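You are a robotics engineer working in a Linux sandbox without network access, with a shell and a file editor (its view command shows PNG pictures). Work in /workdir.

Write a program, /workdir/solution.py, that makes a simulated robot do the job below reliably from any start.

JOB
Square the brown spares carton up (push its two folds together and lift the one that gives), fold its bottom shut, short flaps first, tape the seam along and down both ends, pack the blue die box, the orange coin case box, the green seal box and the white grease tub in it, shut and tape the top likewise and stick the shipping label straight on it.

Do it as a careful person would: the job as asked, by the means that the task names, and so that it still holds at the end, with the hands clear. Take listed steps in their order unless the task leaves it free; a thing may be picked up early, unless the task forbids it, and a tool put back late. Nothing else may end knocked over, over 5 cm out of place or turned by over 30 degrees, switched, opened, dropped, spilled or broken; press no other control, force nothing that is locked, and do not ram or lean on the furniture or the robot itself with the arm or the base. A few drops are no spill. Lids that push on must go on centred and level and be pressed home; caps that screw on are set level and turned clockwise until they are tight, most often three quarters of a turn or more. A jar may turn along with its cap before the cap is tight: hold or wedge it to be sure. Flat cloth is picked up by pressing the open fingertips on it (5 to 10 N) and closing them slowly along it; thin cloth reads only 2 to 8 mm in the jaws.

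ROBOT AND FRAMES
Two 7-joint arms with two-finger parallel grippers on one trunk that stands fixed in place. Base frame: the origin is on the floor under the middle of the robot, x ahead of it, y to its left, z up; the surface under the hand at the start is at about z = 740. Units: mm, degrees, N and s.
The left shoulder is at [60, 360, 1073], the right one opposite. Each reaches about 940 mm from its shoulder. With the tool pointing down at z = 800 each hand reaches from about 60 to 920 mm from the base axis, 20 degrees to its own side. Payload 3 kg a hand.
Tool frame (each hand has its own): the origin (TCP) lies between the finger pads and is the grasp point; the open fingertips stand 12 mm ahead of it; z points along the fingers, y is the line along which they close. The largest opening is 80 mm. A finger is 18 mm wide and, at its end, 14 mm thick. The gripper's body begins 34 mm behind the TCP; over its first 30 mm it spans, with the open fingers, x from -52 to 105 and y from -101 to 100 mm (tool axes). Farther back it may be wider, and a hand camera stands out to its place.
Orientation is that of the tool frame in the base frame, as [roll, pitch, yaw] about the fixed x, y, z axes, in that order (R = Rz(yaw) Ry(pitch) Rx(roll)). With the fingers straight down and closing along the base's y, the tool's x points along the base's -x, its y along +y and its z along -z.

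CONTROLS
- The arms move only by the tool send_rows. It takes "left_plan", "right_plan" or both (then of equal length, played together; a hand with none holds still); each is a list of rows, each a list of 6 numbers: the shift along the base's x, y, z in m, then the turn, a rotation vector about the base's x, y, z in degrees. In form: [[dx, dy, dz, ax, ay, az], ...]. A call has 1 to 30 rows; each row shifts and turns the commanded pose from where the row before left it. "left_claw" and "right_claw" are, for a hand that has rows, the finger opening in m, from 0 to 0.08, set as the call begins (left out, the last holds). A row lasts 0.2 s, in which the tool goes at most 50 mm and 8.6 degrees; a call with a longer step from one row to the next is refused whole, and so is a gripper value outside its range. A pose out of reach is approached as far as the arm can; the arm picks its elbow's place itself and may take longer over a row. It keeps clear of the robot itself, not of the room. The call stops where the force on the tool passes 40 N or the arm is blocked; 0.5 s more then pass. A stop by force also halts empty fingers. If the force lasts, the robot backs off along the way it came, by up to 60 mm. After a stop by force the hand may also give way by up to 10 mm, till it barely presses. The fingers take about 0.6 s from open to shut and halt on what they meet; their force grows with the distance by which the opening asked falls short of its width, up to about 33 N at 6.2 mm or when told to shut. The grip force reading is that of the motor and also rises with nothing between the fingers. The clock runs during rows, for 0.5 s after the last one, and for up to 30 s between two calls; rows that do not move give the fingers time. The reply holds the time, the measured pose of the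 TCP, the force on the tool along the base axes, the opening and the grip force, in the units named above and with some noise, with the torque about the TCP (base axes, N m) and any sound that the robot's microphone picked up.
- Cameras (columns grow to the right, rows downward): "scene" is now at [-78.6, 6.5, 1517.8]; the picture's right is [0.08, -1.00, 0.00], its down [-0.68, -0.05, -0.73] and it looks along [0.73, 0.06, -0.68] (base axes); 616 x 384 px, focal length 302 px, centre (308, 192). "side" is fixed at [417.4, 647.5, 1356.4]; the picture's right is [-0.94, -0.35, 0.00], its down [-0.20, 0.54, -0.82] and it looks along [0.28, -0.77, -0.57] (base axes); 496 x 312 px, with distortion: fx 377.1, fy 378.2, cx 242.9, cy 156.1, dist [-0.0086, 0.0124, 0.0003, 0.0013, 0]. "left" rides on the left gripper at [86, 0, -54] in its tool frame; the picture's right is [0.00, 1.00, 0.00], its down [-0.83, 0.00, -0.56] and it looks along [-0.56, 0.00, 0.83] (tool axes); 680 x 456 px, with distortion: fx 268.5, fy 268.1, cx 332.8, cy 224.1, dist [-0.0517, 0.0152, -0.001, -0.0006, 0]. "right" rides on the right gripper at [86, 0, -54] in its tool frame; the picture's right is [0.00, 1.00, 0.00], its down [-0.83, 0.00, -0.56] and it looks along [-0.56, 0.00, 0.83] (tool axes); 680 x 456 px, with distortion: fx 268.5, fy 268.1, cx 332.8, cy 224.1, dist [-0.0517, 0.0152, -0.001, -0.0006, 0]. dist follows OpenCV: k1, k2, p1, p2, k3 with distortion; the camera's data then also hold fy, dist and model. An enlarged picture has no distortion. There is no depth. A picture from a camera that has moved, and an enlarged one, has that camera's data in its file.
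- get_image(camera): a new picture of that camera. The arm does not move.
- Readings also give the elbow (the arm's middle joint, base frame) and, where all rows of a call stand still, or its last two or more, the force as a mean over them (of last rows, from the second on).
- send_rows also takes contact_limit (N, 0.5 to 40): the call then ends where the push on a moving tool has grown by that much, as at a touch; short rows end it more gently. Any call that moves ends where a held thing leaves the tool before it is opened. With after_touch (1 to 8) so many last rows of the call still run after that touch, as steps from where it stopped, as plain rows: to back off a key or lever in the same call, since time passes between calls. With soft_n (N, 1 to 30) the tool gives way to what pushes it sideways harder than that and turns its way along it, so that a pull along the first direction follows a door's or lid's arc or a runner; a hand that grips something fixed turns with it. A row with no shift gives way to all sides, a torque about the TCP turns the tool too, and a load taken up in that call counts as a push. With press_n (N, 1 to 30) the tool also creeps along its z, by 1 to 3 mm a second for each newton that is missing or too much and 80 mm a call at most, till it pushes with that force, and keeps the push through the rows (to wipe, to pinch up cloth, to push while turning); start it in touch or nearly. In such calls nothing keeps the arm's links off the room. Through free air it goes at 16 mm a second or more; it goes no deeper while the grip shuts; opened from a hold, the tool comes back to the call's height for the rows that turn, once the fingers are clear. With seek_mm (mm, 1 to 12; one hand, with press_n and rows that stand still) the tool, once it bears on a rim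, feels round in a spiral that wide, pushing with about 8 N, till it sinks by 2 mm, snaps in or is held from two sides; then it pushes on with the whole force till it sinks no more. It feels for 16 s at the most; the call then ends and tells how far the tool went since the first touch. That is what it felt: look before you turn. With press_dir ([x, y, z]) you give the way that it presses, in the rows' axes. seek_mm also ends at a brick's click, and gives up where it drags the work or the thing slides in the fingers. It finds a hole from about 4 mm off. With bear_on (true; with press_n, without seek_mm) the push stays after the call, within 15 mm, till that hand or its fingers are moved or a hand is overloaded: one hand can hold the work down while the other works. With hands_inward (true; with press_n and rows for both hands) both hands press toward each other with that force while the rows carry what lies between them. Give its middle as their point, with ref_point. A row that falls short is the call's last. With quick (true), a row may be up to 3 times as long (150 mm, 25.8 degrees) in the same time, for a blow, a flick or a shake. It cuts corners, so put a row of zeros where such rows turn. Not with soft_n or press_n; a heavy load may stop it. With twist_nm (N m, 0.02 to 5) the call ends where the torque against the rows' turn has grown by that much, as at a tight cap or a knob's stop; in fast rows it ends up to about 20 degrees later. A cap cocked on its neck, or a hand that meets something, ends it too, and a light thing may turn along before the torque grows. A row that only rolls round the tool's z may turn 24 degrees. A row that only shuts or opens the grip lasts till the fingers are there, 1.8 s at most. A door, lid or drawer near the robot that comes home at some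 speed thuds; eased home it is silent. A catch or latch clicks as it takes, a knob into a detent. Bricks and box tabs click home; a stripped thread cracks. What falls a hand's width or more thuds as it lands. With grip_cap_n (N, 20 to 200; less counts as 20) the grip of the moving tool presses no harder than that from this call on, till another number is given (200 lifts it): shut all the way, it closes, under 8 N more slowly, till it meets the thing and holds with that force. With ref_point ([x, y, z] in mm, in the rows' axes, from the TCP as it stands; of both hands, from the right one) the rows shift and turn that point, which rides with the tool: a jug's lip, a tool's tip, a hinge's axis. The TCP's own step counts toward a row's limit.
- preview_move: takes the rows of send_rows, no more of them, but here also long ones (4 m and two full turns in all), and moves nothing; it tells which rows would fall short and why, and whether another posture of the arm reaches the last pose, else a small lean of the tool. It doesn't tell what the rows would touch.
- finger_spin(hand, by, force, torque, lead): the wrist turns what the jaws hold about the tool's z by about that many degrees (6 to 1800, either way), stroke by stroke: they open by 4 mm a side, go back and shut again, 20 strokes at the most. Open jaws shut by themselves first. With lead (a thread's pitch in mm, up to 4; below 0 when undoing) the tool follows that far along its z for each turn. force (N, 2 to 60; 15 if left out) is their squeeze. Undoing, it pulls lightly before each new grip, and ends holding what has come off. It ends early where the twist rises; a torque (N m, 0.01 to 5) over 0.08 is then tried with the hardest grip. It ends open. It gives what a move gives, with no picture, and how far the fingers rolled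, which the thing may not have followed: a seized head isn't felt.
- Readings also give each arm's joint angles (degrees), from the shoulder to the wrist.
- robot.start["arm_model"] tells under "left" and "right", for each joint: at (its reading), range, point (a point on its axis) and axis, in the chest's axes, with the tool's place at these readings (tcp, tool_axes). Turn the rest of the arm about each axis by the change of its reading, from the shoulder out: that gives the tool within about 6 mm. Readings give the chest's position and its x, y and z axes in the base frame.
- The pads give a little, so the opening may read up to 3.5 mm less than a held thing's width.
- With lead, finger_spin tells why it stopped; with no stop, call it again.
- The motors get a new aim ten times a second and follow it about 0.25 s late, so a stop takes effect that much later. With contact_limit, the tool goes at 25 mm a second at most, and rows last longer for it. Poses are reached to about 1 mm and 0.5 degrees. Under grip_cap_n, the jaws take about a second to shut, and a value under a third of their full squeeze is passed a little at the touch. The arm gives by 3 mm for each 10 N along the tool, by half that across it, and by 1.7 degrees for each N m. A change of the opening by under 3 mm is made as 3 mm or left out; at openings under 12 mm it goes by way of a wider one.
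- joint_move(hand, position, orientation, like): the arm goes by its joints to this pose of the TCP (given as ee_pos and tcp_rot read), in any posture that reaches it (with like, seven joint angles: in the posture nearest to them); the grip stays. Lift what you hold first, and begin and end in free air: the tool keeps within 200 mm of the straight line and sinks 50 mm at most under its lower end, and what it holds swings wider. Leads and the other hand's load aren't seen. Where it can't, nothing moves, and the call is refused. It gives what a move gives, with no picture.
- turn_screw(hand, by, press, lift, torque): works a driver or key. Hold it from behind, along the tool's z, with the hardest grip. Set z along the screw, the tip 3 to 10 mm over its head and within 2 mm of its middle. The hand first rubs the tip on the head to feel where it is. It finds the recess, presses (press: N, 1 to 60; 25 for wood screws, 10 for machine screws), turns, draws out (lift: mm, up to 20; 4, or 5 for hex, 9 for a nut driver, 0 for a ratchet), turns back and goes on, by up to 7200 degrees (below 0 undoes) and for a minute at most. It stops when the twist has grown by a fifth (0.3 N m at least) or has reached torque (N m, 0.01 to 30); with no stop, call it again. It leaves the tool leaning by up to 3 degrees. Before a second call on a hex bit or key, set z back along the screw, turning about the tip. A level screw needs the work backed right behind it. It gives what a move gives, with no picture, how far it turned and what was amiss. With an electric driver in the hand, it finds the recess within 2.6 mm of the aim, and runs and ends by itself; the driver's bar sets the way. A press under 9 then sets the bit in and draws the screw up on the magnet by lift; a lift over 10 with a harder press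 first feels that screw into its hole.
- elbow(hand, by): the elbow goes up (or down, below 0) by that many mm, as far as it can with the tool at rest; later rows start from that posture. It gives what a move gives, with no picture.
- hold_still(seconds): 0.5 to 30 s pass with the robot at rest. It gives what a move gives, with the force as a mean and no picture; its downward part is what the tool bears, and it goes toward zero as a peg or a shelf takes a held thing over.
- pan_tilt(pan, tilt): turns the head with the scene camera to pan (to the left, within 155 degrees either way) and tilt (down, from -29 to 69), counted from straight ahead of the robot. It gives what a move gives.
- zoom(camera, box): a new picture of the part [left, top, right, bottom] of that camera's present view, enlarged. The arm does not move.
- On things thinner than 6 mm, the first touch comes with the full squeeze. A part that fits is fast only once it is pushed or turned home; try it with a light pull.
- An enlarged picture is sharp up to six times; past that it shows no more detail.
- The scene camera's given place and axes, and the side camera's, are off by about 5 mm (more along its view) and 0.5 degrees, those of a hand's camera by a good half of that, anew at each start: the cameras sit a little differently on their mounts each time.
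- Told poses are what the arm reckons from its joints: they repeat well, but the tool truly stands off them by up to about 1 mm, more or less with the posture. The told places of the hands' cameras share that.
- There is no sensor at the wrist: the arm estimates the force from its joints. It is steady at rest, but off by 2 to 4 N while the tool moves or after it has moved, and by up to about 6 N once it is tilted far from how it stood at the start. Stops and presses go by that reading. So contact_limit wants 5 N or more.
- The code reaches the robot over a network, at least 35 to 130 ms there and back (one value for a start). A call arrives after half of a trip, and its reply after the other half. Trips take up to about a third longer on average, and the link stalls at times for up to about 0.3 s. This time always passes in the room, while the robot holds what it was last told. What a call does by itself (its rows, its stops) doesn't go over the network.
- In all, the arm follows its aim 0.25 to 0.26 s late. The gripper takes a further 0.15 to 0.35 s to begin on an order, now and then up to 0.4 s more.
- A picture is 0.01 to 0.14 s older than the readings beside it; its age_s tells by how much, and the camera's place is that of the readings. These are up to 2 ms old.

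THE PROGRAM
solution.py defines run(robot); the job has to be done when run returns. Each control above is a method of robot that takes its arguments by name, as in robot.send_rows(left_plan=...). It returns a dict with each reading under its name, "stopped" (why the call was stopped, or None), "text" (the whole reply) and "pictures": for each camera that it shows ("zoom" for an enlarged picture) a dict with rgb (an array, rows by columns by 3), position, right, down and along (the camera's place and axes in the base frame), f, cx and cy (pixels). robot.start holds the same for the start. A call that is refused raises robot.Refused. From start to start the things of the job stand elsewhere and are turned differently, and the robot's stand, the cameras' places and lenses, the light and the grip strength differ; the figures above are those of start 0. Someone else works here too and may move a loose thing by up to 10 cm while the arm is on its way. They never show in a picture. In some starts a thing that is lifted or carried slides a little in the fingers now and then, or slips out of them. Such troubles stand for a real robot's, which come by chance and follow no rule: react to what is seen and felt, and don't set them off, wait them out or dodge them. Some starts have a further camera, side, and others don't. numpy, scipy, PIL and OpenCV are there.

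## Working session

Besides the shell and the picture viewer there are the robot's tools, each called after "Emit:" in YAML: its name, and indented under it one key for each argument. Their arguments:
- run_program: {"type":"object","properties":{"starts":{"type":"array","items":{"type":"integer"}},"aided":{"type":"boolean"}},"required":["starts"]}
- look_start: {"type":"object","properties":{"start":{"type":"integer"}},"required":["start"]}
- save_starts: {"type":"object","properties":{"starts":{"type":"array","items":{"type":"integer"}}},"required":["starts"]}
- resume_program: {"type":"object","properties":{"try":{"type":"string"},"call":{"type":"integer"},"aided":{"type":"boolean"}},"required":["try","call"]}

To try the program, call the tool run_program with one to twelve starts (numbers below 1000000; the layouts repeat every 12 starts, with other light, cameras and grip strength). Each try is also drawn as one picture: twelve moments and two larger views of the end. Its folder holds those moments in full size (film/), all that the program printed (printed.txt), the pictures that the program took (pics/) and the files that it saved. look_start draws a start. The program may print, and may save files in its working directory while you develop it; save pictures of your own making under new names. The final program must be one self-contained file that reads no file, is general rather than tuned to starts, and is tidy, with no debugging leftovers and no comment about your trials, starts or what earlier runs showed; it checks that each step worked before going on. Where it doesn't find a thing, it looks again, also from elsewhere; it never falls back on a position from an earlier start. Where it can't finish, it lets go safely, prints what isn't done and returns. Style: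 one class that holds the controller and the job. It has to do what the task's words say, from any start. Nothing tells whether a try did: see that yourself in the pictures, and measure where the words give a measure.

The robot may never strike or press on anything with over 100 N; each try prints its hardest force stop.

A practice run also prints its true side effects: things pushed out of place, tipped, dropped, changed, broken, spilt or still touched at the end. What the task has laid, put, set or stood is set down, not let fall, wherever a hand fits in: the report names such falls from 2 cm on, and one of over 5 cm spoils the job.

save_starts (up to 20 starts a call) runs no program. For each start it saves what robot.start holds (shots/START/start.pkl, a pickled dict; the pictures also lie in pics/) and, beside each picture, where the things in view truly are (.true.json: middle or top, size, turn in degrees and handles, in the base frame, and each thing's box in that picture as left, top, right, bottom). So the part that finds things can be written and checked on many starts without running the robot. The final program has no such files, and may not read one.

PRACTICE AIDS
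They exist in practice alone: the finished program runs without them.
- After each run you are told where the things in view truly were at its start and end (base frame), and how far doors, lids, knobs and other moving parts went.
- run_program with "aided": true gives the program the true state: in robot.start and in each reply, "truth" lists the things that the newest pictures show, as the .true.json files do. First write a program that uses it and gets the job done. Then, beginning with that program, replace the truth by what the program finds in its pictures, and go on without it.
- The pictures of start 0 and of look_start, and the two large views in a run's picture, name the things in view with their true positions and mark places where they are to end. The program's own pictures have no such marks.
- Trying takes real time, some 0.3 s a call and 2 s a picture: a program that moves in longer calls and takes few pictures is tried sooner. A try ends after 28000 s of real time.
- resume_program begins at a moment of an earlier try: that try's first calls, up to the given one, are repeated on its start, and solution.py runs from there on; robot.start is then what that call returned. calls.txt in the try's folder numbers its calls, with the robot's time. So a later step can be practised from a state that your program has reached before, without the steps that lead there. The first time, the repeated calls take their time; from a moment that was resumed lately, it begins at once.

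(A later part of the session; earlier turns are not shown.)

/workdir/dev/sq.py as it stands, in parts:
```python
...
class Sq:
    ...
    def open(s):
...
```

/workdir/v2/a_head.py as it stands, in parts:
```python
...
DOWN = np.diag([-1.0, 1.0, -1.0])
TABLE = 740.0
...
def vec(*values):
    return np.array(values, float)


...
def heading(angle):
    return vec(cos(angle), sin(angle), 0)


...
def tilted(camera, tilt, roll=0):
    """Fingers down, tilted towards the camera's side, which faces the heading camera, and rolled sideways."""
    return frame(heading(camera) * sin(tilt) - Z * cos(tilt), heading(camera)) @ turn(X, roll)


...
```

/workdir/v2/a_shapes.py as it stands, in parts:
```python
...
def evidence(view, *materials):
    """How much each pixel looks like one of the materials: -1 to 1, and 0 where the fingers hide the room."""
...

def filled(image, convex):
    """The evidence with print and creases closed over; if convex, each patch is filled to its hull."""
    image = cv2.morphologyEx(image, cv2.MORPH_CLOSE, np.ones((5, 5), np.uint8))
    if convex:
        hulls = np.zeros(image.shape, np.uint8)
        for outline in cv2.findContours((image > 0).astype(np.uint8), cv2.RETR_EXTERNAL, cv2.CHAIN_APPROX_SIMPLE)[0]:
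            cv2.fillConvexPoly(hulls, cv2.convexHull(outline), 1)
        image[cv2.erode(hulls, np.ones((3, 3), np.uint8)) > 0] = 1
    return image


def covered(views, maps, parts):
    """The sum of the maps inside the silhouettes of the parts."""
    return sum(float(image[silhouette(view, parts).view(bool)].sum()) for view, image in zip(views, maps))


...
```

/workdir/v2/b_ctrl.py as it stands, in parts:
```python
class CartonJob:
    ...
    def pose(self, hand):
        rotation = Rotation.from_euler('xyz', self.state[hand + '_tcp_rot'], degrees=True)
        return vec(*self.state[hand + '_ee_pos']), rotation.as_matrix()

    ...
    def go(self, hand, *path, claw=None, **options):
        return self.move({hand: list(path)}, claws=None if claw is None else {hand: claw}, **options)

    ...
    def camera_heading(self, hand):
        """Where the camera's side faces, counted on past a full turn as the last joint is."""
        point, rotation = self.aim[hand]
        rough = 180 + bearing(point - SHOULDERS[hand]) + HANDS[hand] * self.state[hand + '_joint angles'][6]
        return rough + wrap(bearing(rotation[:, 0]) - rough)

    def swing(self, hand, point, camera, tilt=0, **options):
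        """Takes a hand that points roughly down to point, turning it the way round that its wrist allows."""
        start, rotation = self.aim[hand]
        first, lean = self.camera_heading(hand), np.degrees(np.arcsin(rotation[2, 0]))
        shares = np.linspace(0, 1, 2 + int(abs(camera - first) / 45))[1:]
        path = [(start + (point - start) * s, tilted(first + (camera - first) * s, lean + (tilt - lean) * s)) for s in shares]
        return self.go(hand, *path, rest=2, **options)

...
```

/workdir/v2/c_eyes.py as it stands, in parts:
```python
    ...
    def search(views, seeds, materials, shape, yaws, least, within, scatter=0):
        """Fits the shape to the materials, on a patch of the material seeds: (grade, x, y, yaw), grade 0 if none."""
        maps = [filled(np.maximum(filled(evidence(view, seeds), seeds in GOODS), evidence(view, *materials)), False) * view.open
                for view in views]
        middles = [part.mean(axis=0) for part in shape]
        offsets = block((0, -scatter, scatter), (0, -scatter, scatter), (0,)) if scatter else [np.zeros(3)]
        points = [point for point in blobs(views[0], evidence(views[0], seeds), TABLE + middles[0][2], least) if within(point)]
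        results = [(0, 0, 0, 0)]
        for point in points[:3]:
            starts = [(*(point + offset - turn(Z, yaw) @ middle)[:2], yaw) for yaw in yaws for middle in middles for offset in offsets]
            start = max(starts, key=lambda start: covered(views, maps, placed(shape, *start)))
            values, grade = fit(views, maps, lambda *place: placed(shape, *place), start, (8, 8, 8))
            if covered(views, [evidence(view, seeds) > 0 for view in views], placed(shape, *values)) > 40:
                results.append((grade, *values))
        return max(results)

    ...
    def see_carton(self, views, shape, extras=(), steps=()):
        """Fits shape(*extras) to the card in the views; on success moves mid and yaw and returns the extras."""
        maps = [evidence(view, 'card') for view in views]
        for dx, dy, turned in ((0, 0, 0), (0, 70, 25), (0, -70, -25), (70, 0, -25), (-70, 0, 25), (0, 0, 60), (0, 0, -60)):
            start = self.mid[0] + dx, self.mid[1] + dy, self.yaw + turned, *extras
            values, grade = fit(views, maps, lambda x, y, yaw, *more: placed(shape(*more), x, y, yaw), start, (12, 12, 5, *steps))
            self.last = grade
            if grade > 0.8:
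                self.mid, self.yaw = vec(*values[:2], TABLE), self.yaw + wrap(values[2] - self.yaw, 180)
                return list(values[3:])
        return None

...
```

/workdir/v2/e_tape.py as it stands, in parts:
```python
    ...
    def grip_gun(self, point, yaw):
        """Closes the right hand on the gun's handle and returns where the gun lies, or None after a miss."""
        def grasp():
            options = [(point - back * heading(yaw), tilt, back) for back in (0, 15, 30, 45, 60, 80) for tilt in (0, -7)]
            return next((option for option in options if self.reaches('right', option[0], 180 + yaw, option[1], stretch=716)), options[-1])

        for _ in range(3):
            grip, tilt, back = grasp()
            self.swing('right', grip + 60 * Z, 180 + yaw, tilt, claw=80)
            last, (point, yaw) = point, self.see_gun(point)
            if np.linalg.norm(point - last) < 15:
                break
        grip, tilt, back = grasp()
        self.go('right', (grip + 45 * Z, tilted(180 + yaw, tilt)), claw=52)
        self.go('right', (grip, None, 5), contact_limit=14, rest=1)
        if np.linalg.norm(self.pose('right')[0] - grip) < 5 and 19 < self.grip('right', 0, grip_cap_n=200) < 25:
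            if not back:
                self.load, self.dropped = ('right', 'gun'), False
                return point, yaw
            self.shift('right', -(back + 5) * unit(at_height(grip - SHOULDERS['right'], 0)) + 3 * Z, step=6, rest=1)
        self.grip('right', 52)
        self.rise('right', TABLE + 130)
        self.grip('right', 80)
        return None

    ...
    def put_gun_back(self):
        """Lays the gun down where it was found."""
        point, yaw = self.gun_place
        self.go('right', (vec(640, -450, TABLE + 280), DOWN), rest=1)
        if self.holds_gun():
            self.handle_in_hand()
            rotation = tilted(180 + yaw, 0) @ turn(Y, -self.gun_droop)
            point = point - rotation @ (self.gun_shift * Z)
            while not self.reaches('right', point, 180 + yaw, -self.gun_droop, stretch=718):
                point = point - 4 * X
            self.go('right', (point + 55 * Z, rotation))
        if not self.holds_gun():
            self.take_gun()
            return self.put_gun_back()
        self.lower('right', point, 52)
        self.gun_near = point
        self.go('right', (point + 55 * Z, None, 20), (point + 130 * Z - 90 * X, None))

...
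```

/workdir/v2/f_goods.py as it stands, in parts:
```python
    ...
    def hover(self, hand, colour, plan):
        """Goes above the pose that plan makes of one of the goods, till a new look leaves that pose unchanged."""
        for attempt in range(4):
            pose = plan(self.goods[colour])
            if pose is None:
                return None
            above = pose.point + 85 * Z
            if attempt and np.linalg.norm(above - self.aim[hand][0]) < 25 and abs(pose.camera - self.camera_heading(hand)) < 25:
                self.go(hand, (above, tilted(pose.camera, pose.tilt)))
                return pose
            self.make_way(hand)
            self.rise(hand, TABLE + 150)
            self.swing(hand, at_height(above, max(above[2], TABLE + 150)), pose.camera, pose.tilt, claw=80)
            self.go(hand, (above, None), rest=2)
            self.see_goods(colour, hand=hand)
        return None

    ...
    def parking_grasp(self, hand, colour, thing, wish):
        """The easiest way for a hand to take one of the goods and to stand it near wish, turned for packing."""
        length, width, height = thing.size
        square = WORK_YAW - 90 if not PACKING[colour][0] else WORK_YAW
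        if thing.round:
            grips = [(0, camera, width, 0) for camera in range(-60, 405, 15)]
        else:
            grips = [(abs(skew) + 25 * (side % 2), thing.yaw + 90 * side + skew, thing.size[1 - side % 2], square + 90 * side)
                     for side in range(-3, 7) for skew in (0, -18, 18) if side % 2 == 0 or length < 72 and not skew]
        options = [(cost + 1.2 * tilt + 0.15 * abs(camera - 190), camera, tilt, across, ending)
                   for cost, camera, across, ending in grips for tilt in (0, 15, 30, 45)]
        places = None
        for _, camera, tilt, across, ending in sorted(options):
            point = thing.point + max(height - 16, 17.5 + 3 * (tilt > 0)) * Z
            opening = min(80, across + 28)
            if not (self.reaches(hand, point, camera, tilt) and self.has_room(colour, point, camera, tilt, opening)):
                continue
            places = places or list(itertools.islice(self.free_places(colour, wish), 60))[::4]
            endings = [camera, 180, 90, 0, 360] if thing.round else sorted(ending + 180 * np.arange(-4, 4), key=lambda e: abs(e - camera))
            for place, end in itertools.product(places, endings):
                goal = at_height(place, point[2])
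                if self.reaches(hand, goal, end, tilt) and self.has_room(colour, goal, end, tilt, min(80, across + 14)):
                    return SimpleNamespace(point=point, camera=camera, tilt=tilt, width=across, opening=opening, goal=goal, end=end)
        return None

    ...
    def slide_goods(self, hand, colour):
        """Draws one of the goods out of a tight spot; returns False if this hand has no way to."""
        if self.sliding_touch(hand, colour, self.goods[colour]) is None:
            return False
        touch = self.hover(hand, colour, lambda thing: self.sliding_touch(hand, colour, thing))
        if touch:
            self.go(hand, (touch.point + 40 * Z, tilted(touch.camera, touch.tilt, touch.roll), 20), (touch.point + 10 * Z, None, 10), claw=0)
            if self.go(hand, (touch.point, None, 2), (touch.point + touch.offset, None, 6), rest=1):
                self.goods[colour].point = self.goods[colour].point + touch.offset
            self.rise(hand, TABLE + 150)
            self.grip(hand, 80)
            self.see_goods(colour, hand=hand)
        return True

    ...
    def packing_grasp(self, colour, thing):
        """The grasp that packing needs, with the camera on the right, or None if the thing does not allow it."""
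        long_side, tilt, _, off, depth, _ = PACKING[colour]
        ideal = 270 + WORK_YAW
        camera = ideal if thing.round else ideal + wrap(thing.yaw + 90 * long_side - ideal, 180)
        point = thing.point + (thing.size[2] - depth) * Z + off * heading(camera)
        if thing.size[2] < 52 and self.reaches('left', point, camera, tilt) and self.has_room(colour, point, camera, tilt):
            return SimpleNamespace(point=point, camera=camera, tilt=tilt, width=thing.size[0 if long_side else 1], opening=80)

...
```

```bash
cd /workdir; for k in 4 6 8 10; do ls -l --time-style=+%T runs/053_start$k/{cp0.pkl,log.txt} | awk '{printf "%s ",$6}'; echo; done; for k in 4 6 8; do echo "--- $k"; grep -v '^#' runs/053_start$k/log.txt | cut -c1-170; done; echo --- 10;  grep -v '^#' runs/053_start10/log.txt | cut -c1-170 | head -32
```

```text
01:52:09 02:00:01 
01:52:08 02:00:00 
01:52:06 01:59:14 
01:52:06 02:03:58 
--- 4
== 0 look round @0 0s
  flat [ 737.1 -198.9] -89.7 err [-2.9 -3.9] 0.3
  label [822.4  87.8 815. ] -0.6 err [-3.6 -2.4  0. ] -0.6
  see blue [596.4 -33.5] -86  g 0.99 err [-5.6  0.5] -0 
  see orange [737. 207.] -27  g 0.94 err [-2.  1.] -0 
  see green [598.2 131.7] 76  g 1.00 err [-3.8  0.7] -0 
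  see red [841.8 -51.1] 3  g 0.93 err [-6.2 -2.1]  
== 1 move the goods aside @11 2s
  see orange [736.4 207.5] -27  g 1.00 err [-2.6  1.5] -0 
  see orange [633.7 322.5] -104  g 1.00 err [0.7 4.5] -0 
  see green [602.3 128.9] -104  g 0.99 err [ 0.3 -2.1] -0 
  see green [634.3 560. ] -104  g 0.99 err [ 0.3 -3. ] -0 
  see blue [601.5 -29.7] -87  g 0.99 err [-0.5  4.3] -1 
  see blue [612.2 400.6] -14  g 1.00 err [-2.8  0.6] -0 
  see red [847.5 -50.6] 7  g 0.97 err [-0.5 -1.6]  
  see red [778.4 -51.5] 7  g 0.96 err [-0.6 -1.5]  
  see red [779.3 -51. ] 6  g 0.95 err [ 0.3 -1. ]  
  see red [634.6  90.8] 3  g 0.95 err [ 0.6 -1.2]  
  see red [631.8  91.4] 2  g 0.97 err [-2.2 -0.6]  
  see red [638.8 482.7] 5  g 0.98 err [-0.2  2.7]  
== done 159.1
--- 6
== 0 look round @0 0s
  flat [ 739.7 -197.1] -90.1 err [-0.3 -2.1] -0.1
  label [827.   88.6 815. ] -0.1 err [ 1.  -1.5  0. ] -0.1
  see blue [630.2  42.8] -83  g 1.00 err [-0.8 -0.2] -1 
  see orange [757.5  55.4] -57  g 0.97 err [1.5 0.4] 2 
  see green [617.5 190.3] 16  g 1.00 err [-0.5  0.3] 0 
  see red [782.5 -31.7] 1  g 0.95 err [-0.5 -1.7]  
== 1 move the goods aside @11 2s
  see green [617.6 189.5] 16  g 1.00 err [-0.4 -0.5] -0 
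  see green [636.3 558.8] 76  g 1.00 err [ 1.3 -2.2] 0 
  see blue [632.   45.3] -83  g 1.00 err [1.  2.3] -1 
  see blue [635.5 400.7] -14  g 1.00 err [-0.5  0.7] 0 
  see red [781.7 -30.2] 5  g 0.99 err [-1.3 -0.2]  
  see red [633.1  89.9] 4  g 0.98 err [-1.9 -0.1]  
  see red [634.2  89.5] 3  g 0.97 err [-0.8 -0.5]  
  see red [612.1 480.4] 4  g 0.98 err [1.1 1.4]  
  see orange [755.6  54.8] -59  g 0.99 err [-0.4 -0.2] -0 
  see orange [686.7  55.9] -59  g 0.96 err [0.7 0.9] -0 
  see orange [686.2  56.4] -59  g 1.00 err [0.2 1.4] 0 
  see orange [686.4  57.7] -55  g 1.00 err [-0.6  1.7] 0 
  see orange [687.2  58. ] -55  g 1.00 err [0.2 2. ] -0 
  see orange [638.6 321.2] -104  g 1.00 err [1.6 2.2] 0 
== done 160.3
--- 8
== 0 look round @0 0s
  flat [ 693.3 -211.3] -94.6 err [-2.7 -1.3] -0.6
  label [817.7 147.9 815. ] 3.9 err [-1.3 -1.8  0. ] 0.9
  see blue [682.6 -43.1] 17  g 0.98 err [-1.4 -3.1] -2 
  see orange [693.5 219.1] -52  g 0.99 err [-2.5 -0.9] 0 
  see green [711.8  86. ] -30  g 0.99 err [-2.2 -2. ] -1 
  see red [875.3 -57.4] 0  g 0.92 err [-1.7 -2.4]  
== 1 move the goods aside @11 2s
  see orange [694.9 220.5] -52  g 1.00 err [-1.1  0.5] 0 
  see orange [634.5 319. ] 76  g 1.00 err [0.5 0. ] 0 
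  see green [712.7  87.1] -30  g 1.00 err [-1.3 -0.9] -1 
  see green [634.4 559.5] 71  g 0.99 err [-0.6 -2.5] -0 
  see blue [683.2 -41. ] 18  g 0.99 err [-0.8 -1. ] -1 
  see blue [609.5 397.4] -22  g 1.00 err [-1.5 -0.6] 0 
  see red [878.2 -55.5] 6  g 0.99 err [ 1.2 -0.5]  
  see red [635.   91.4] 1  g 0.99 err [2.  0.4]  
  see red [632.2  90.4] 7  g 0.97 err [-0.8 -0.6]  
  see red [635.1 479.2] 5  g 0.98 err [ 0.1 -0.8]  
== done 140.6
--- 10
== 0 look round @0 0s
  flat [ 693.9 -227.6] -97.3 err [-1.1 -0.6] -0.3
  label [835.8  39.  815. ] -8.3 err [-0.4  1.3  0. ] -0.3
  see blue [729.4  32. ] -88  g 0.94 err [2.4 2. ] 2 
  see orange [688.3 181.5] -12  g 1.00 err [-0.7  1.5] -1 
  see green [885.1 162.2] -2  g 0.99 err [1.1 2.2] -0 
  see red [890.5 -84.2] 7  g 0.93 err [-0.5  2.8]  
== 1 move the goods aside @11 2s
  see orange [688.2 180.5] -11  g 1.00 err [-0.8  0.5] -0 
  see orange [635.6 319.8] -104  g 1.00 err [ 0.6 -0.2] -0 
  see blue [727.1  30.4] -90  g 0.99 err [0.1 0.4] -0 
  see blue [635.2 401.5] -14  g 0.93 err [1.2 1.5] 0 
   !! 41 ['left hand out of reach, approached as far as the arm can: row 21 (row 21: the arm is stretched; short by 14.0 mm and 6.0 degrees)']
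   !! 42 ['left hand out of reach, approached as far as the arm can: row 1 (row 1: the arm is stretched; short by 32.0 mm and 0.0 degrees)']
  see green [883.9 161.7] -2  g 1.00 err [-0.1  1.7] 0 
   !! 45 ['left hand out of reach, approached as far as the arm can: row 1 (row 1: the arm is stretched; short by 15.0 mm and 6.0 degrees)']
   !! 46 ['left hand out of reach, approached as far as the arm can: row 1 (row 1: the arm is stretched; short by 32.0 mm and 0.0 degrees)']
  see green [883.7 161.9] -1  g 1.00 err [-0.3  1.9] 1 
   !! 49 ['left hand out of reach, approached as far as the arm can: row 1 (row 1: the arm is stretched; short by 14.0 mm and 6.0 degrees)']
   !! 50 ['left hand out of reach, approached as far as the arm can: row 1 (row 1: the arm is stretched; short by 31.0 mm and 0.0 degrees)']
  see green [884.4 161.9] -2  g 0.99 err [0.4 1.9] 0 
   !! 53 ['left hand out of reach, approached as far as the arm can: row 1 (row 1: the arm is stretched; short by 14.0 mm and 6.0 degrees)']
   !! 54 ['left hand out of reach, approached as far as the arm can: row 1 (row 1: the arm is stretched; short by 31.0 mm and 0.0 degrees)']
  see green [884.3 161.9] -1  g 1.00 err [0.3 1.9] 1 
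   !! 57 ['left hand out of reach, approached as far as the arm can: row 1 (row 1: the arm is stretched; short by 14.0 mm and 6.0 degrees)']
   !! 58 ['left hand out of reach, approached as far as the arm can: row 1 (row 1: the arm is stretched; short by 31.0 mm and 0.0 degrees)']
  see green [884.  162.1] -1  g 1.00 err [-0.   2.1] 1 
   !! 61 ['left hand out of reach, approached as far as the arm can: row 1 (row 1: the arm is stretched; short by 14.0 mm and 6.0 degrees)']
   !! 62 ['left hand out of reach, approached as far as the arm can: row 1 (row 1: the arm is stretched; short by 31.0 mm and 0.0 degrees)']
  see green [884.  161.8] -2  g 1.00 err [-0.   1.8] 0 
   !! 65 ['left hand out of reach, approached as far as the arm can: row 1 (row 1: the arm is stretched; short by 14.0 mm and 6.0 degrees)']
   !! 66 ['left hand out of reach, approached as far as the arm can: row 1 (row 1: the arm is stretched; short by 30.0 mm and 0.0 degrees)']
```

```bash
cd /workdir; python3 - <<'E'
s=open('/workdir/v2/b_ctrl.py').read()
s=s.replace("def swing(self, hand, point, camera, tilt=0, **options):","def swing(self, hand, point, camera, tilt=0, roll=0, **options):")
s=s.replace('''        first, lean = self.camera_heading(hand), np.degrees(np.arcsin(rotation[2, 0]))
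        shares = np.linspace(0, 1, 2 + int(abs(camera - first) / 45))[1:]
        path = [(start + (point - start) * s, tilted(first + (camera - first) * s, lean + (tilt - lean) * s)) for s in shares]
''','''        first = vec(self.camera_heading(hand), *np.degrees([np.arcsin(rotation[2, 0]), np.arctan2(-rotation[2, 1], -rotation[2, 2])]))
        change = vec(camera, tilt, roll) - first
        shares = np.linspace(0, 1, 2 + int(abs(change[0]) / 45))[1:]
        path = [(start + (point - start) * share, tilted(*first + change * share)) for share in shares]
''')
open('/workdir/v2/b_ctrl.py','w').write(s)
s=open('/workdir/v2/f_goods.py').read()
s=s.replace("self.go(hand, (above, tilted(pose.camera, pose.tilt)))","self.go(hand, (above, tilted(pose.camera, pose.tilt, pose.roll)))")
s=s.replace("pose.camera, pose.tilt, claw=80)\n            self.go(hand, (above, None), rest=2)","pose.camera, pose.tilt, pose.roll, claw=80)\n            self.go(hand, (above, None), rest=1)")
s=s.replace("camera=camera, tilt=tilt, width=across,","camera=camera, tilt=tilt, roll=0, width=across,").replace("camera=camera, tilt=tilt, width=thing","camera=camera, tilt=tilt, roll=0, width=thing")
s=s.replace("(touch.point + 40 * Z, tilted(touch.camera, touch.tilt, touch.roll), 20)","(touch.point + 40 * Z, None, 20)")
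open('/workdir/v2/f_goods.py','w').write(s)
s=open('/workdir/v2/a_shapes.py').read()
a=s.index("def filled("); b=s.index("def covered(")
s=s[:a]+'''def filled(image, convex=False):
    """The evidence with its creases and holes closed over; if convex, each patch is filled to its hull."""
    image = cv2.morphologyEx(image, cv2.MORPH_CLOSE, np.ones((5, 5), np.uint8))
    patches = np.zeros(image.shape, np.uint8)
    for outline in cv2.findContours((image > 0).astype(np.uint8), cv2.RETR_EXTERNAL, cv2.CHAIN_APPROX_SIMPLE)[0]:
        cv2.fillPoly(patches, [cv2.convexHull(outline) if convex else outline], 1)
    image[cv2.erode(patches, np.ones((3, 3), np.uint8)) > 0] = 1
    return image


'''+s[b:]
open('/workdir/v2/a_shapes.py','w').write(s)
s=open('/workdir/v2/c_eyes.py').read()
s=s.replace("evidence(view, *materials)), False)","evidence(view, *materials)))")
s=s.replace("maps = [evidence(view, 'card') for view in views]","maps = [filled(evidence(view, 'card', 'tape')) * view.open for view in views]")
open('/workdir/v2/c_eyes.py','w').write(s)
s=open('/workdir/v2/e_tape.py').read()
s=s.replace('''            if np.linalg.norm(point - last) < 15:
                break''','''            if np.linalg.norm(point - last) < 15:
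                point = point + heading(yaw) * ((last - point) @ heading(yaw)) / 2
                break''').replace("(vec(640, -450, TABLE + 280), DOWN)","(vec(640, -450, TABLE + 300), DOWN)")
open('/workdir/v2/e_tape.py','w').write(s)
E
python3 dev/t5.py | cut -c1-130 | sed -n '1,16p'; v2/go 0 99
```

```text
008_left orange (array([623.1,  31.4, 740. ]), np.float64(-41.16453202551391)) [np.float32(0.98889875)] 0.1s
091_left orange (array([635.6, 320.2, 740. ]), np.float64(-104.01172563186697)) [np.float32(0.9880899)] 0.1s
091_left blue (array([635.7, 400.8, 740. ]), np.float64(-13.95108838466048)) [np.float32(0.99929285)] 0.1s
008_left blue (array([617.2, 130.9, 740. ]), np.float64(-72.84638611756884)) [np.float32(0.9857526)] 0.0s
066_left green (array([634.5, 559.7, 740. ]), np.float64(-103.8345963217314)) [np.float32(0.7930254)] 0.0s
029_left red (array([635.4, 480.5, 740. ]), np.float64(3.2686517002390945)) [np.float32(0.9524826)] 0.0s
161_right [0.91, 840.13, -537.2, 4.29] 0.2s
163_right [0.87, 840.61, -535.45, 5.3] 0.2s
165_right [0.89, 840.83, -535.31, 5.31] 0.2s
187_right [0.85, 840.19, -534.95, 5.39] 0.2s
189_right [0.86, 835.99, -537.2, 4.37] 0.2s
0 b 0.91 [3.  1.2] 3 | o 0.98 [ 0.  -0.1] -1 | g 0.98 [0.7 1.6] -0 | r 0.93 [-1.5  0.8] 0 True
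1 b 0.94 [ 2.2 -2.2] 4 | o 0.97 [-1.5 -0.5] -1 | g 0.99 [-1.9 -0.7] 1 | r 0.00  True
2 b 0.99 [-2.8 -1.5] -1 | o 0.98 [-1.3 -1.8] -1 | g 0.99 [-1.1 -6.4] -2 | r 0.95 [-2.  -3.1] -0 True
3 b 0.99 [ 2.7 -0.5] 1 | o 0.94 [2.8 1.1] 1 | g 0.99 [ 1.9 -0.3] 1 | r 0.97 [ 3.1 -1.4] -0 False
4 b 0.98 [-4.9 -0. ] 1 | o 0.92 [-1.9  0.4] 3 | g 0.99 [-3.9 -0.5] -0 | r 0.92 [-6.8 -3.7] 0 True
```

Emit:
run_program:
  starts: [0,1,3,10]
  aided: true

```text
start 0: the program ran to its end; ended at 341 s after 165 calls; force stops 0; side effects: none; picture: runs/054_start0/film.png
truly, at the start (base frame, mm): brown spares carton middle [731.0, -161.0, 742.0], turned -105.0 degrees; blue die box middle [618.0, 131.0, 760.0], turned -73.0 degrees; brown spares carton inside top [688.0, -149.0, 818.0], turned -105.0 degrees; orange coin case box middle [624.0, 32.0, 757.0], turned -41.0 degrees; green seal box middle [724.0, 100.0, 752.0], turned -23.0 degrees; white grease tub middle [645.0, 223.0, 759.0], turned 169.0 degrees; shipping label middle [839.0, 260.0, 815.0], turned -95.0 degrees; brown spares carton back bottom flap middle [607.0, -283.0, 751.0], turned to 0.0 degrees (shut 90.0, open 0.0); brown spares carton back wall middle [693.0, -306.0, 751.0], turned to 178.0 degrees (shut 90.0, open 0.0); brown spares carton right bottom flap middle [602.0, -318.0, 744.0], turned to -0.0 degrees (shut 90.0, open 0.0); brown spares carton front bottom flap middle [645.0, -138.0, 742.0], turned to 0.0 degrees (shut 90.0, open 0.0); brown spares carton left bottom flap middle [658.0, -105.0, 748.0], turned to 0.0 degrees (shut 90.0, open 0.0); brown spares carton left wall middle [740.0, -127.0, 748.0], turned to 2.0 degrees (shut 90.0, open 0.0); brown spares carton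 back top flap middle [779.0, -328.0, 751.0], turned to 0.0 degrees (shut 90.0, open 0.0); brown spares carton front top flap middle [817.0, -183.0, 742.0], turned to 0.0 degrees (shut 90.0, open 0.0); brown spares carton left top flap middle [822.0, -148.0, 748.0], turned to 0.0 degrees (shut 90.0, open 0.0)
truly, at the end (base frame, mm): brown spares carton middle [635.0, -187.0, 866.0], turned -14.0 degrees; blue die box middle [637.0, 400.0, 760.0], turned -14.0 degrees; brown spares carton inside top [654.0, -112.0, 911.0], turned -14.0 degrees; orange coin case box middle [636.0, 319.0, 757.0], turned -103.0 degrees; green seal box middle [634.0, 558.0, 752.0], turned -104.0 degrees; white grease tub middle [637.0, 480.0, 759.0], turned 169.0 degrees; shipping label middle [839.0, 260.0, 815.0], turned -95.0 degrees; brown spares carton front bottom flap middle [643.0, -157.0, 940.0], turned to 53.2 degrees (shut 90.0, open 0.0); brown spares carton back bottom flap middle [663.0, -67.0, 940.0], turned to 52.7 degrees (shut 90.0, open 0.0); brown spares carton left bottom flap middle [582.0, -93.0, 915.0], turned to 87.9 degrees (shut 90.0, open 0.0); brown spares carton back wall middle [670.0, -37.0, 866.0], turned to 89.0 degrees (shut 90.0, open 0.0); brown spares carton right bottom flap middle [724.0, -131.0, 912.0], turned to 92.4 degrees (shut 90.0, open 0.0); brown spares carton left wall middle [544.0, -85.0, 866.0], turned to 91.0 degrees (shut 90.0, open 0.0); brown spares carton right wall middle [761.0, -139.0, 866.0], turned to 91.0 degrees (shut 90.0, open 0.0); brown spares carton front top flap middle [636.0, -186.0, 778.0], turned to 1.5 degrees (shut 90.0, open 0.0); brown spares carton back top flap middle [670.0, -38.0, 778.0], turned to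 0.4 degrees (shut 90.0, open 0.0)
truly, parts that move: brown spares carton back bottom flap turns from 90 (shut) to 0 (open) degrees: 0 at the start, 0 to 89.7 on the way, 52.7 at the end; brown spares carton back wall turns from 90 (shut) to 0 (open) degrees: 178 at the start, 46.1 to 178 on the way, 89 at the end; brown spares carton right bottom flap turns from 90 (shut) to 0 (open) degrees: -0 at the start, -0 to 157.7 on the way, 92.4 at the end; brown spares carton front bottom flap turns from 90 (shut) to 0 (open) degrees: 0 at the start, -0.1 to 90.3 on the way, 53.2 at the end; brown spares carton left bottom flap turns from 90 (shut) to 0 (open) degrees: 0 at the start, 0 to 146.9 on the way, 87.9 at the end; brown spares carton left wall turns from 90 (shut) to 0 (open) degrees: 2 at the start, 2 to 133.9 on the way, 91 at the end; brown spares carton back top flap turns from 90 (shut) to 0 (open) degrees: 0 at the start, -0.4 to 1.6 on the way, 0.4 at the end; brown spares carton front top flap turns from 90 (shut) to 0 (open) degrees: 0 at the start, -1.1 to 1.9 on the way, 1.5 at the end

start 1: the program ran to its end; ended at 402 s after 182 calls; force stops 0; side effects: none; picture: runs/054_start1/film.png
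truly, at the start (base frame, mm): brown spares carton middle [779.0, -288.0, 742.0], turned -108.0 degrees; blue die box middle [766.0, -56.0, 760.0], turned -111.0 degrees; brown spares carton inside top [737.0, -274.0, 818.0], turned -108.0 degrees; orange coin case box middle [800.0, 133.0, 757.0], turned 7.0 degrees; green seal box middle [689.0, 45.0, 752.0], turned 58.0 degrees; white grease tub middle [849.0, -109.0, 759.0], turned 0.0 degrees; shipping label middle [891.0, 54.0, 815.0], turned -94.0 degrees; brown spares carton back bottom flap middle [648.0, -402.0, 751.0], turned to 0.0 degrees (shut 90.0, open 0.0); brown spares carton right bottom flap middle [641.0, -437.0, 744.0], turned to -0.0 degrees (shut 90.0, open 0.0); brown spares carton front bottom flap middle [695.0, -260.0, 742.0], turned to 0.0 degrees (shut 90.0, open 0.0); brown spares carton left bottom flap middle [710.0, -228.0, 748.0], turned to 0.0 degrees (shut 90.0, open 0.0); label feeder middle [917.0, 52.0, 777.0], turned -94.0 degrees; brown spares carton back wall middle [732.0, -430.0, 751.0], turned to 178.0 degrees (shut 90.0, open 0.0); brown spares carton right wall middle [721.0, -464.0, 744.0], turned to 2.0 degrees (shut 90.0, open 0.0)
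truly, at the end (base frame, mm): brown spares carton middle [676.0, -183.0, 866.0], turned -14.0 degrees; blue die box middle [681.0, 402.0, 760.0], turned -14.0 degrees; brown spares carton inside top [695.0, -108.0, 911.0], turned -14.0 degrees; orange coin case box middle [682.0, 318.0, 757.0], turned 76.0 degrees; green seal box middle [681.0, 562.0, 752.0], turned 76.0 degrees; white grease tub middle [680.0, 478.0, 759.0], turned -105.0 degrees; shipping label middle [891.0, 54.0, 815.0], turned -94.0 degrees; brown spares carton front bottom flap middle [686.0, -146.0, 918.0], turned to 89.0 degrees (shut 90.0, open 0.0); brown spares carton back bottom flap middle [711.0, -73.0, 918.0], turned to 88.8 degrees (shut 90.0, open 0.0); brown spares carton back wall middle [721.0, -36.0, 866.0], turned to 92.5 degrees (shut 90.0, open 0.0); brown spares carton left bottom flap middle [627.0, -92.0, 913.0], turned to 89.7 degrees (shut 90.0, open 0.0); brown spares carton right bottom flap middle [770.0, -126.0, 911.0], turned to 93.5 degrees (shut 90.0, open 0.0); brown spares carton left wall middle [590.0, -81.0, 866.0], turned to 87.5 degrees (shut 90.0, open 0.0); brown spares carton front top flap middle [676.0, -182.0, 778.0], turned to 1.0 degrees (shut 90.0, open 0.0); brown spares carton right wall middle [807.0, -137.0, 866.0], turned to 87.5 degrees (shut 90.0, open 0.0); brown spares carton back top flap middle [721.0, -36.0, 778.0], turned to 0.1 degrees (shut 90.0, open 0.0)
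truly, parts that move: brown spares carton back bottom flap turns from 90 (shut) to 0 (open) degrees: 0 at the start, -0.5 to 89 on the way, 88.8 at the end; brown spares carton right bottom flap turns from 90 (shut) to 0 (open) degrees: -0 at the start, -0 to 159.6 on the way, 93.5 at the end; brown spares carton front bottom flap turns from 90 (shut) to 0 (open) degrees: 0 at the start, -0.1 to 89 on the way, 89 at the end; brown spares carton left bottom flap turns from 90 (shut) to 0 (open) degrees: 0 at the start, 0 to 148.7 on the way, 89.7 at the end; brown spares carton back wall turns from 90 (shut) to 0 (open) degrees: 178 at the start, 46.9 to 178 on the way, 92.5 at the end; brown spares carton right wall turns from 90 (shut) to 0 (open) degrees: 2 at the start, 2 to 133.1 on the way, 87.5 at the end; brown spares carton back top flap turns from 90 (shut) to 0 (open) degrees: 0 at the start, -0.4 to 1.3 on the way, 0.1 at the end; brown spares carton right top flap turns from 90 (shut) to 0 (open) degrees: -0 at the start, -0 to -0 on the way, -0 at the end

start 3: the program ran to its end; ended at 226 s after 119 calls; force stops 0; side effects: none; picture: runs/054_start3/film.png
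truly, at the start (base frame, mm): brown spares carton middle [774.0, -256.0, 742.0], turned -112.0 degrees; blue die box middle [672.0, 71.0, 760.0], turned 82.0 degrees; brown spares carton inside top [732.0, -240.0, 818.0], turned -112.0 degrees; orange coin case box middle [763.0, 204.0, 757.0], turned -12.0 degrees; green seal box middle [591.0, 237.0, 752.0], turned 98.0 degrees; white grease tub middle [649.0, -78.0, 759.0], turned 80.0 degrees; shipping label middle [856.0, -19.0, 815.0], turned -70.0 degrees; brown spares carton back bottom flap middle [636.0, -363.0, 751.0], turned to 0.0 degrees (shut 90.0, open 0.0); label feeder middle [880.0, -10.0, 777.0], turned -70.0 degrees; brown spares carton front bottom flap middle [691.0, -223.0, 742.0], turned to 0.0 degrees (shut 90.0, open 0.0); brown spares carton right bottom flap middle [627.0, -397.0, 744.0], turned to -0.0 degrees (shut 90.0, open 0.0); brown spares carton left bottom flap middle [708.0, -192.0, 748.0], turned to 0.0 degrees (shut 90.0, open 0.0); brown spares carton back wall middle [719.0, -395.0, 751.0], turned to 178.0 degrees (shut 90.0, open 0.0)
truly, at the end (base frame, mm): brown spares carton middle [627.0, -184.0, 866.0], turned -14.0 degrees; blue die box middle [611.0, 401.0, 760.0], turned -15.0 degrees; brown spares carton inside top [645.0, -109.0, 911.0], turned -14.0 degrees; orange coin case box middle [634.0, 319.0, 757.0], turned 76.0 degrees; green seal box middle [635.0, 560.0, 752.0], turned 76.0 degrees; white grease tub middle [636.0, 480.0, 759.0], turned -25.0 degrees; shipping label middle [856.0, -19.0, 815.0], turned -70.0 degrees; brown spares carton front bottom flap middle [627.0, -184.0, 955.0], turned to 0.0 degrees (shut 90.0, open 0.0); brown spares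 carton back bottom flap middle [696.0, -47.0, 955.0], turned to 0.0 degrees (shut 90.0, open 0.0); brown spares carton left bottom flap middle [553.0, -88.0, 951.0], turned to 0.0 degrees (shut 90.0, open 0.0); brown spares carton right bottom flap middle [770.0, -143.0, 951.0], turned to -0.0 degrees (shut 90.0, open 0.0); brown spares carton back wall middle [696.0, -47.0, 866.0], turned to 103.2 degrees (shut 90.0, open 0.0); brown spares carton left wall middle [553.0, -88.0, 866.0], turned to 76.8 degrees (shut 90.0, open 0.0); brown spares carton right wall middle [770.0, -143.0, 866.0], turned to 76.8 degrees (shut 90.0, open 0.0); brown spares carton front top flap middle [627.0, -184.0, 778.0], turned to 0.0 degrees (shut 90.0, open 0.0); brown spares carton back top flap middle [696.0, -47.0, 778.0], turned to 0.4 degrees (shut 90.0, open 0.0)
truly, parts that move: brown spares carton back bottom flap turns from 90 (shut) to 0 (open) degrees: 0 at the start, 0 to 0 on the way, 0 at the end; brown spares carton front bottom flap turns from 90 (shut) to 0 (open) degrees: 0 at the start, -0.1 to 0.3 on the way, 0 at the end; brown spares carton right bottom flap turns from 90 (shut) to 0 (open) degrees: -0 at the start, -0 to -0 on the way, -0 at the end; brown spares carton left bottom flap turns from 90 (shut) to 0 (open) degrees: 0 at the start, 0 to 0 on the way, 0 at the end; brown spares carton back wall turns from 90 (shut) to 0 (open) degrees: 178 at the start, 45.9 to 178 on the way, 103.2 at the end; brown spares carton right wall turns from 90 (shut) to 0 (open) degrees: 2 at the start, 2 to 134.1 on the way, 76.8 at the end; brown spares carton back top flap turns from 90 (shut) to 0 (open) degrees: 0 at the start, 0 to 0.4 on the way, 0.4 at the end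; brown spares carton right top flap turns from 90 (shut) to 0 (open) degrees: -0 at the start, -0 to -0 on the way, -0 at the end

start 10: the program ran to its end; ended at 440 s after 209 calls; force stops 0; side effects: none; picture: runs/054_start10/film.png
truly, at the start (base frame, mm): brown spares carton middle [695.0, -227.0, 742.0], turned -97.0 degrees; blue die box middle [727.0, 30.0, 760.0], turned -90.0 degrees; brown spares carton inside top [650.0, -221.0, 818.0], turned -97.0 degrees; orange coin case box middle [689.0, 180.0, 757.0], turned -11.0 degrees; green seal box middle [884.0, 160.0, 752.0], turned -2.0 degrees; white grease tub middle [891.0, -87.0, 759.0], turned 101.0 degrees; shipping label middle [855.0, 35.0, 815.0], turned -98.0 degrees; brown spares carton back bottom flap middle [588.0, -365.0, 751.0], turned to 0.0 degrees (shut 90.0, open 0.0); brown spares carton back wall middle [676.0, -376.0, 751.0], turned to 178.0 degrees (shut 90.0, open 0.0); brown spares carton right wall middle [672.0, -411.0, 744.0], turned to 2.0 degrees (shut 90.0, open 0.0); brown spares carton front bottom flap middle [606.0, -216.0, 742.0], turned to 0.0 degrees (shut 90.0, open 0.0); brown spares carton back top flap middle [764.0, -386.0, 751.0], turned to 0.0 degrees (shut 90.0, open 0.0); brown spares carton left bottom flap middle [615.0, -181.0, 748.0], turned to 0.0 degrees (shut 90.0, open 0.0); brown spares carton left wall middle [699.0, -192.0, 748.0], turned to 2.0 degrees (shut 90.0, open 0.0); brown spares carton front top flap middle [783.0, -238.0, 742.0], turned to 0.0 degrees (shut 90.0, open 0.0); red tape gun middle [756.0, -594.0, 769.0], turned 17.0 degrees
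truly, at the end (base frame, mm): brown spares carton middle [631.0, -179.0, 866.0], turned -13.0 degrees; blue die box middle [635.0, 400.0, 760.0], turned -14.0 degrees; brown spares carton inside top [648.0, -105.0, 911.0], turned -13.0 degrees; orange coin case box middle [636.0, 320.0, 757.0], turned 76.0 degrees; green seal box middle [636.0, 558.0, 752.0], turned 76.0 degrees; white grease tub middle [611.0, 482.0, 759.0], turned 18.0 degrees; shipping label middle [855.0, 35.0, 815.0], turned -98.0 degrees; brown spares carton front bottom flap middle [639.0, -142.0, 917.0], turned to 90.1 degrees (shut 90.0, open 0.0); brown spares carton back bottom flap middle [663.0, -68.0, 917.0], turned to 90.0 degrees (shut 90.0, open 0.0); brown spares carton back wall middle [671.0, -31.0, 866.0], turned to 92.6 degrees (shut 90.0, open 0.0); brown spares carton left bottom flap middle [579.0, -90.0, 913.0], turned to 89.8 degrees (shut 90.0, open 0.0); brown spares carton left wall middle [542.0, -80.0, 866.0], turned to 87.4 degrees (shut 90.0, open 0.0); brown spares carton front top flap middle [631.0, -179.0, 778.0], turned to 1.2 degrees (shut 90.0, open 0.0); brown spares carton right wall middle [760.0, -130.0, 866.0], turned to 87.4 degrees (shut 90.0, open 0.0); brown spares carton back top flap middle [672.0, -31.0, 778.0], turned to -0.2 degrees (shut 90.0, open 0.0); brown spares carton left top flap middle [542.0, -80.0, 782.0], turned to 0.0 degrees (shut 90.0, open 0.0)
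truly, parts that move: brown spares carton back bottom flap turns from 90 (shut) to 0 (open) degrees: 0 at the start, -0.1 to 90.1 on the way, 90 at the end; brown spares carton back wall turns from 90 (shut) to 0 (open) degrees: 178 at the start, 46.2 to 178 on the way, 92.6 at the end; brown spares carton right wall turns from 90 (shut) to 0 (open) degrees: 2 at the start, 2 to 133.8 on the way, 87.4 at the end; brown spares carton front bottom flap turns from 90 (shut) to 0 (open) degrees: 0 at the start, -0.2 to 90.2 on the way, 90.1 at the end; brown spares carton back top flap turns from 90 (shut) to 0 (open) degrees: 0 at the start, -0.6 to 1 on the way, -0.2 at the end; brown spares carton left bottom flap turns from 90 (shut) to 0 (open) degrees: 0 at the start, 0 to 149.8 on the way, 89.8 at the end; brown spares carton left wall turns from 90 (shut) to 0 (open) degrees: 2 at the start, 2 to 133.8 on the way, 87.4 at the end; brown spares carton front top flap turns from 90 (shut) to 0 (open) degrees: 0 at the start, -1.1 to 1.6 on the way, 1.2 at the end
```

```bash
cd /workdir; cat > dev/lg <<'E'
#!/bin/bash
# lg run_start from_step [all]
F=$(ls -d /workdir/runs/$1*)/log.txt
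if [ -n "$3" ]; then sed -n "/^== $2 /,\$p" $F; else sed -n "/^== $2 /,\$p" $F | grep -v '^#'; fi | grep -v '^ *File\|^ *[~^]\+$\|^    [a-z(]\|^$' | sed 's/out of reach, approached as far as the arm can/OOR/; s/; the commanded pose.*//' | cut -c1-170
E
chmod +x dev/lg; echo 0; dev/lg 054_start0 5 all; echo 3; dev/lg 054_start3 3; echo 10; dev/lg 054_start10 5 all
```

```text
0
== 5 tape the bottom @121 242s
#122 246s swing r[ 721 -560  919] w80 
  gun [ 840. -537.] 4.4 g0.91
#124 248s swing r[ 840 -537  829] w80 
  gun [ 835.8 -537. ] 4.4 g0.89 err [-6. -0.] 0.4
#126 249s grip_gun r[ 838 -537  813] w52 
#127 252s grip_gun r[ 838 -537  769] w52 
#128 254s grip_gun r[ 838 -537  769] w22 
#129 255s rise r[ 838 -537  798] F[ 1  1 -5] w22 
#130 257s swing r[ 700 -481  808] F[-1  3 -4] w22 
#131 258s lay_tape r[ 700 -450  999] F[-1  2 -5] w22 
#132 263s roll r[ 819 -161 1166] F[-1  0 -4] w22 
  in hand 10.5 [0.  0.  3.3] true 6.7 [-4.5 -0.1 -0. ]
#134 265s roll r[ 808 -160 1048] w22 
#135 268s roll r[ 791 -157 1048] e[ 2.  -1.5  0.3] F[ 6  1 -1] w22 
#136 271s roll r[ 792 -156 1099] F[ 4  0 -3] w22 
#137 274s roll r[ 779 -153 1122] w22 
#138 276s roll r[ 779 -152 1113] w22 
#139 278s roll r[ 774 -150 1113] F[2 1 4] w22 
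#140 279s roll r[ 774 -150 1113] F[2 1 6] w22 
#141 284s roll r[ 669 -120 1112] F[2 0 8] w22 
#142 290s hold_beside_ l[633 -45 934] e[ 0.2 -2.8  4.2] F[0 3 8] w60 
#144 299s roll r[ 430  -53 1070] F[0 1 4] w22 
#145 304s roll r[ 417  -50 1054] w22 
#146 307s roll r[ 418  -49 1012] w22 
#147 309s roll r[ 401  -45 1012] w22 
#148 312s roll r[ 409  -46 1072] w22 
#149 313s roll r[ 423  -51 1162] w22 
#150 317s put_gun_back r[ 641 -449 1039] F[-2  2 -6] w22 
  in hand 6.8 [-4.5  0.  -0.6] true 6.4 [-4.4  0.6  0.6]
#152 319s put_gun_back r[ 839 -536  824] F[ 0  1 -4] w22 
#153 320s lower r[ 839 -536  792] F[-1  2 -5] w22 
#154 323s lower r[ 838 -536  769] w22 
#155 325s lower r[ 839 -536  769] w52 
#156 326s put_gun_back r[ 748 -536  897] w52 
#157 331s home l[ 521  268 1087] e[ 1.2 -2.2  6.9] w80 r[ 521 -490 1080] w80 
#159 338s home l[ 626   73 1002] w80 r[ 624 -296 1002] w80 
  carton [ 644.7 -111.5] -15.6 None grade 0.79 err u -8.8 v -1.1 yaw -1.6
   carton [635.0, -187.0, 866.0] yaw -14.0 tilt 90 161 | bbf=53 fbf=53 lbf=88 rbf=92 lw=91 rw=91
#162 341s home l[ 625   73 1072] w80 r[ 624 -297 1072] w80 
  carton [ 655.5 -111.7] -13.8 [] grade 0.86 err u 1.7 v 1.3 yaw 0.2
   carton [635.0, -187.0, 866.0] yaw -14.0 tilt 90 164 | bbf=53 fbf=53 lbf=88 rbf=92 lw=91 rw=91?
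Traceback (most recent call last):
RuntimeError: the tape is not on
3
== 3 stand the carton up @98 175s
  carton [ 660.4 -110.6] -90.8 [-0.4  1.3] grade 0.89 err u 0.8 v 3.8 yaw 1.2
   carton [580.0, -107.0, 866.0] yaw -92.0 tilt 90 106 | lw=90 rw=90
  carton [ 648. -110.] -14.0 None grade 0.70 err u 2.5 v 0.2 yaw 0.0
   carton [627.0, -184.0, 866.0] yaw -14.0 tilt 90 115 | lw=77 rw=77
  carton [ 648. -110.] -14.0 None grade 0.72 err u 2.5 v 0.2 yaw 0.0
   carton [627.0, -184.0, 866.0] yaw -14.0 tilt 90 118 | lw=77 rw=77
Traceback (most recent call last):
RuntimeError: the carton does not stand as it should
10
== 5 tape the bottom @168 344s
#169 347s swing r[ 720 -560  920] w80 
  gun [ 725.4 -620.9] 17.6 g0.94 err [-2.1  0.1] 0.6
#171 348s swing r[ 726 -621  829] w80 
  gun [ 723.1 -622.3] 16.9 g0.78 err [-4.3 -1.3] -0.1
#173 350s grip_gun r[ 725 -622  814] w52 
#174 353s grip_gun r[ 725 -622  769] w52 
#175 355s grip_gun r[ 725 -622  769] w22 
#176 356s rise r[ 725 -622  799] F[-1  0 -6] w22 
#177 358s swing r[ 701 -480  808] F[-1  1 -5] w22 
#178 359s lay_tape r[ 701 -450 1000] F[-1  1 -4] w22 
#179 364s roll r[ 818 -157 1166] w22 
  in hand -0.6 [ 0.   0.  -2.2] true -0.2 [-4.  -0.5 -0.9]
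#181 366s roll r[ 807 -152 1048] w22 
#182 369s roll r[ 790 -148 1048] F[ 7 -2 -3] w22 
#183 372s roll r[ 791 -148 1098] F[ 4  0 -4] w22 rip, rip
#184 374s roll r[ 779 -144 1122] w22 
#185 377s roll r[ 779 -145 1112] w22 rip
#186 379s roll r[ 774 -142 1112] w22 
#187 380s roll r[ 774 -142 1112] e[0.6 0.1 2. ] F[3 0 6] w22 
#188 385s roll r[ 668 -111 1112] F[3 0 8] w22 rip, rip, rip
#189 391s hold_beside_ l[633 -38 934] e[ 0.6 -1.5  4.1] w60 
#191 400s roll r[ 430  -42 1070] F[2 0 5] w22 rip, rip, riprip, rip
#192 405s roll r[ 417  -38 1054] w22 
#193 408s roll r[ 418  -37 1012] w22 
#194 410s roll r[ 402  -33 1012] w22 
#195 413s roll r[ 408  -35 1071] w22 snap
#196 415s roll r[ 423  -40 1161] w22 
#197 419s put_gun_back r[ 640 -449 1040] F[ 0  0 -4] w22 
  in hand -0.2 [-3.5  0.  -0.9] true -0.1 [-3.3 -0.3  0.5]
#199 421s put_gun_back r[ 724 -621  824] F[-1  0 -4] w22 
#200 422s lower r[ 724 -622  792] F[-1 -1 -5] w22 
#201 425s lower r[ 724 -621  770] F[ 0  0 -4] w22 
#202 427s lower r[ 724 -622  770] w52 
#203 429s put_gun_back r[ 634 -622  898] w52 
#204 433s home l[ 521  268 1084] e[ 1.1 -1.5  3.8] w80 r[ 520 -490 1080] w80 
#206 440s home l[ 623   78 1002] w80 r[ 624 -291 1003] w80 
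  carton [ 651.5 -102.9] -13.5 [] grade 0.94 err u 2.9 v 2.1 yaw -0.5
   carton [631.0, -179.0, 866.0] yaw -13.0 tilt 90 208 | bbf=90 fbf=90 lbf=90 rbf=93 lw=87 rw=87
Traceback (most recent call last):
RuntimeError: the tape is not on
```

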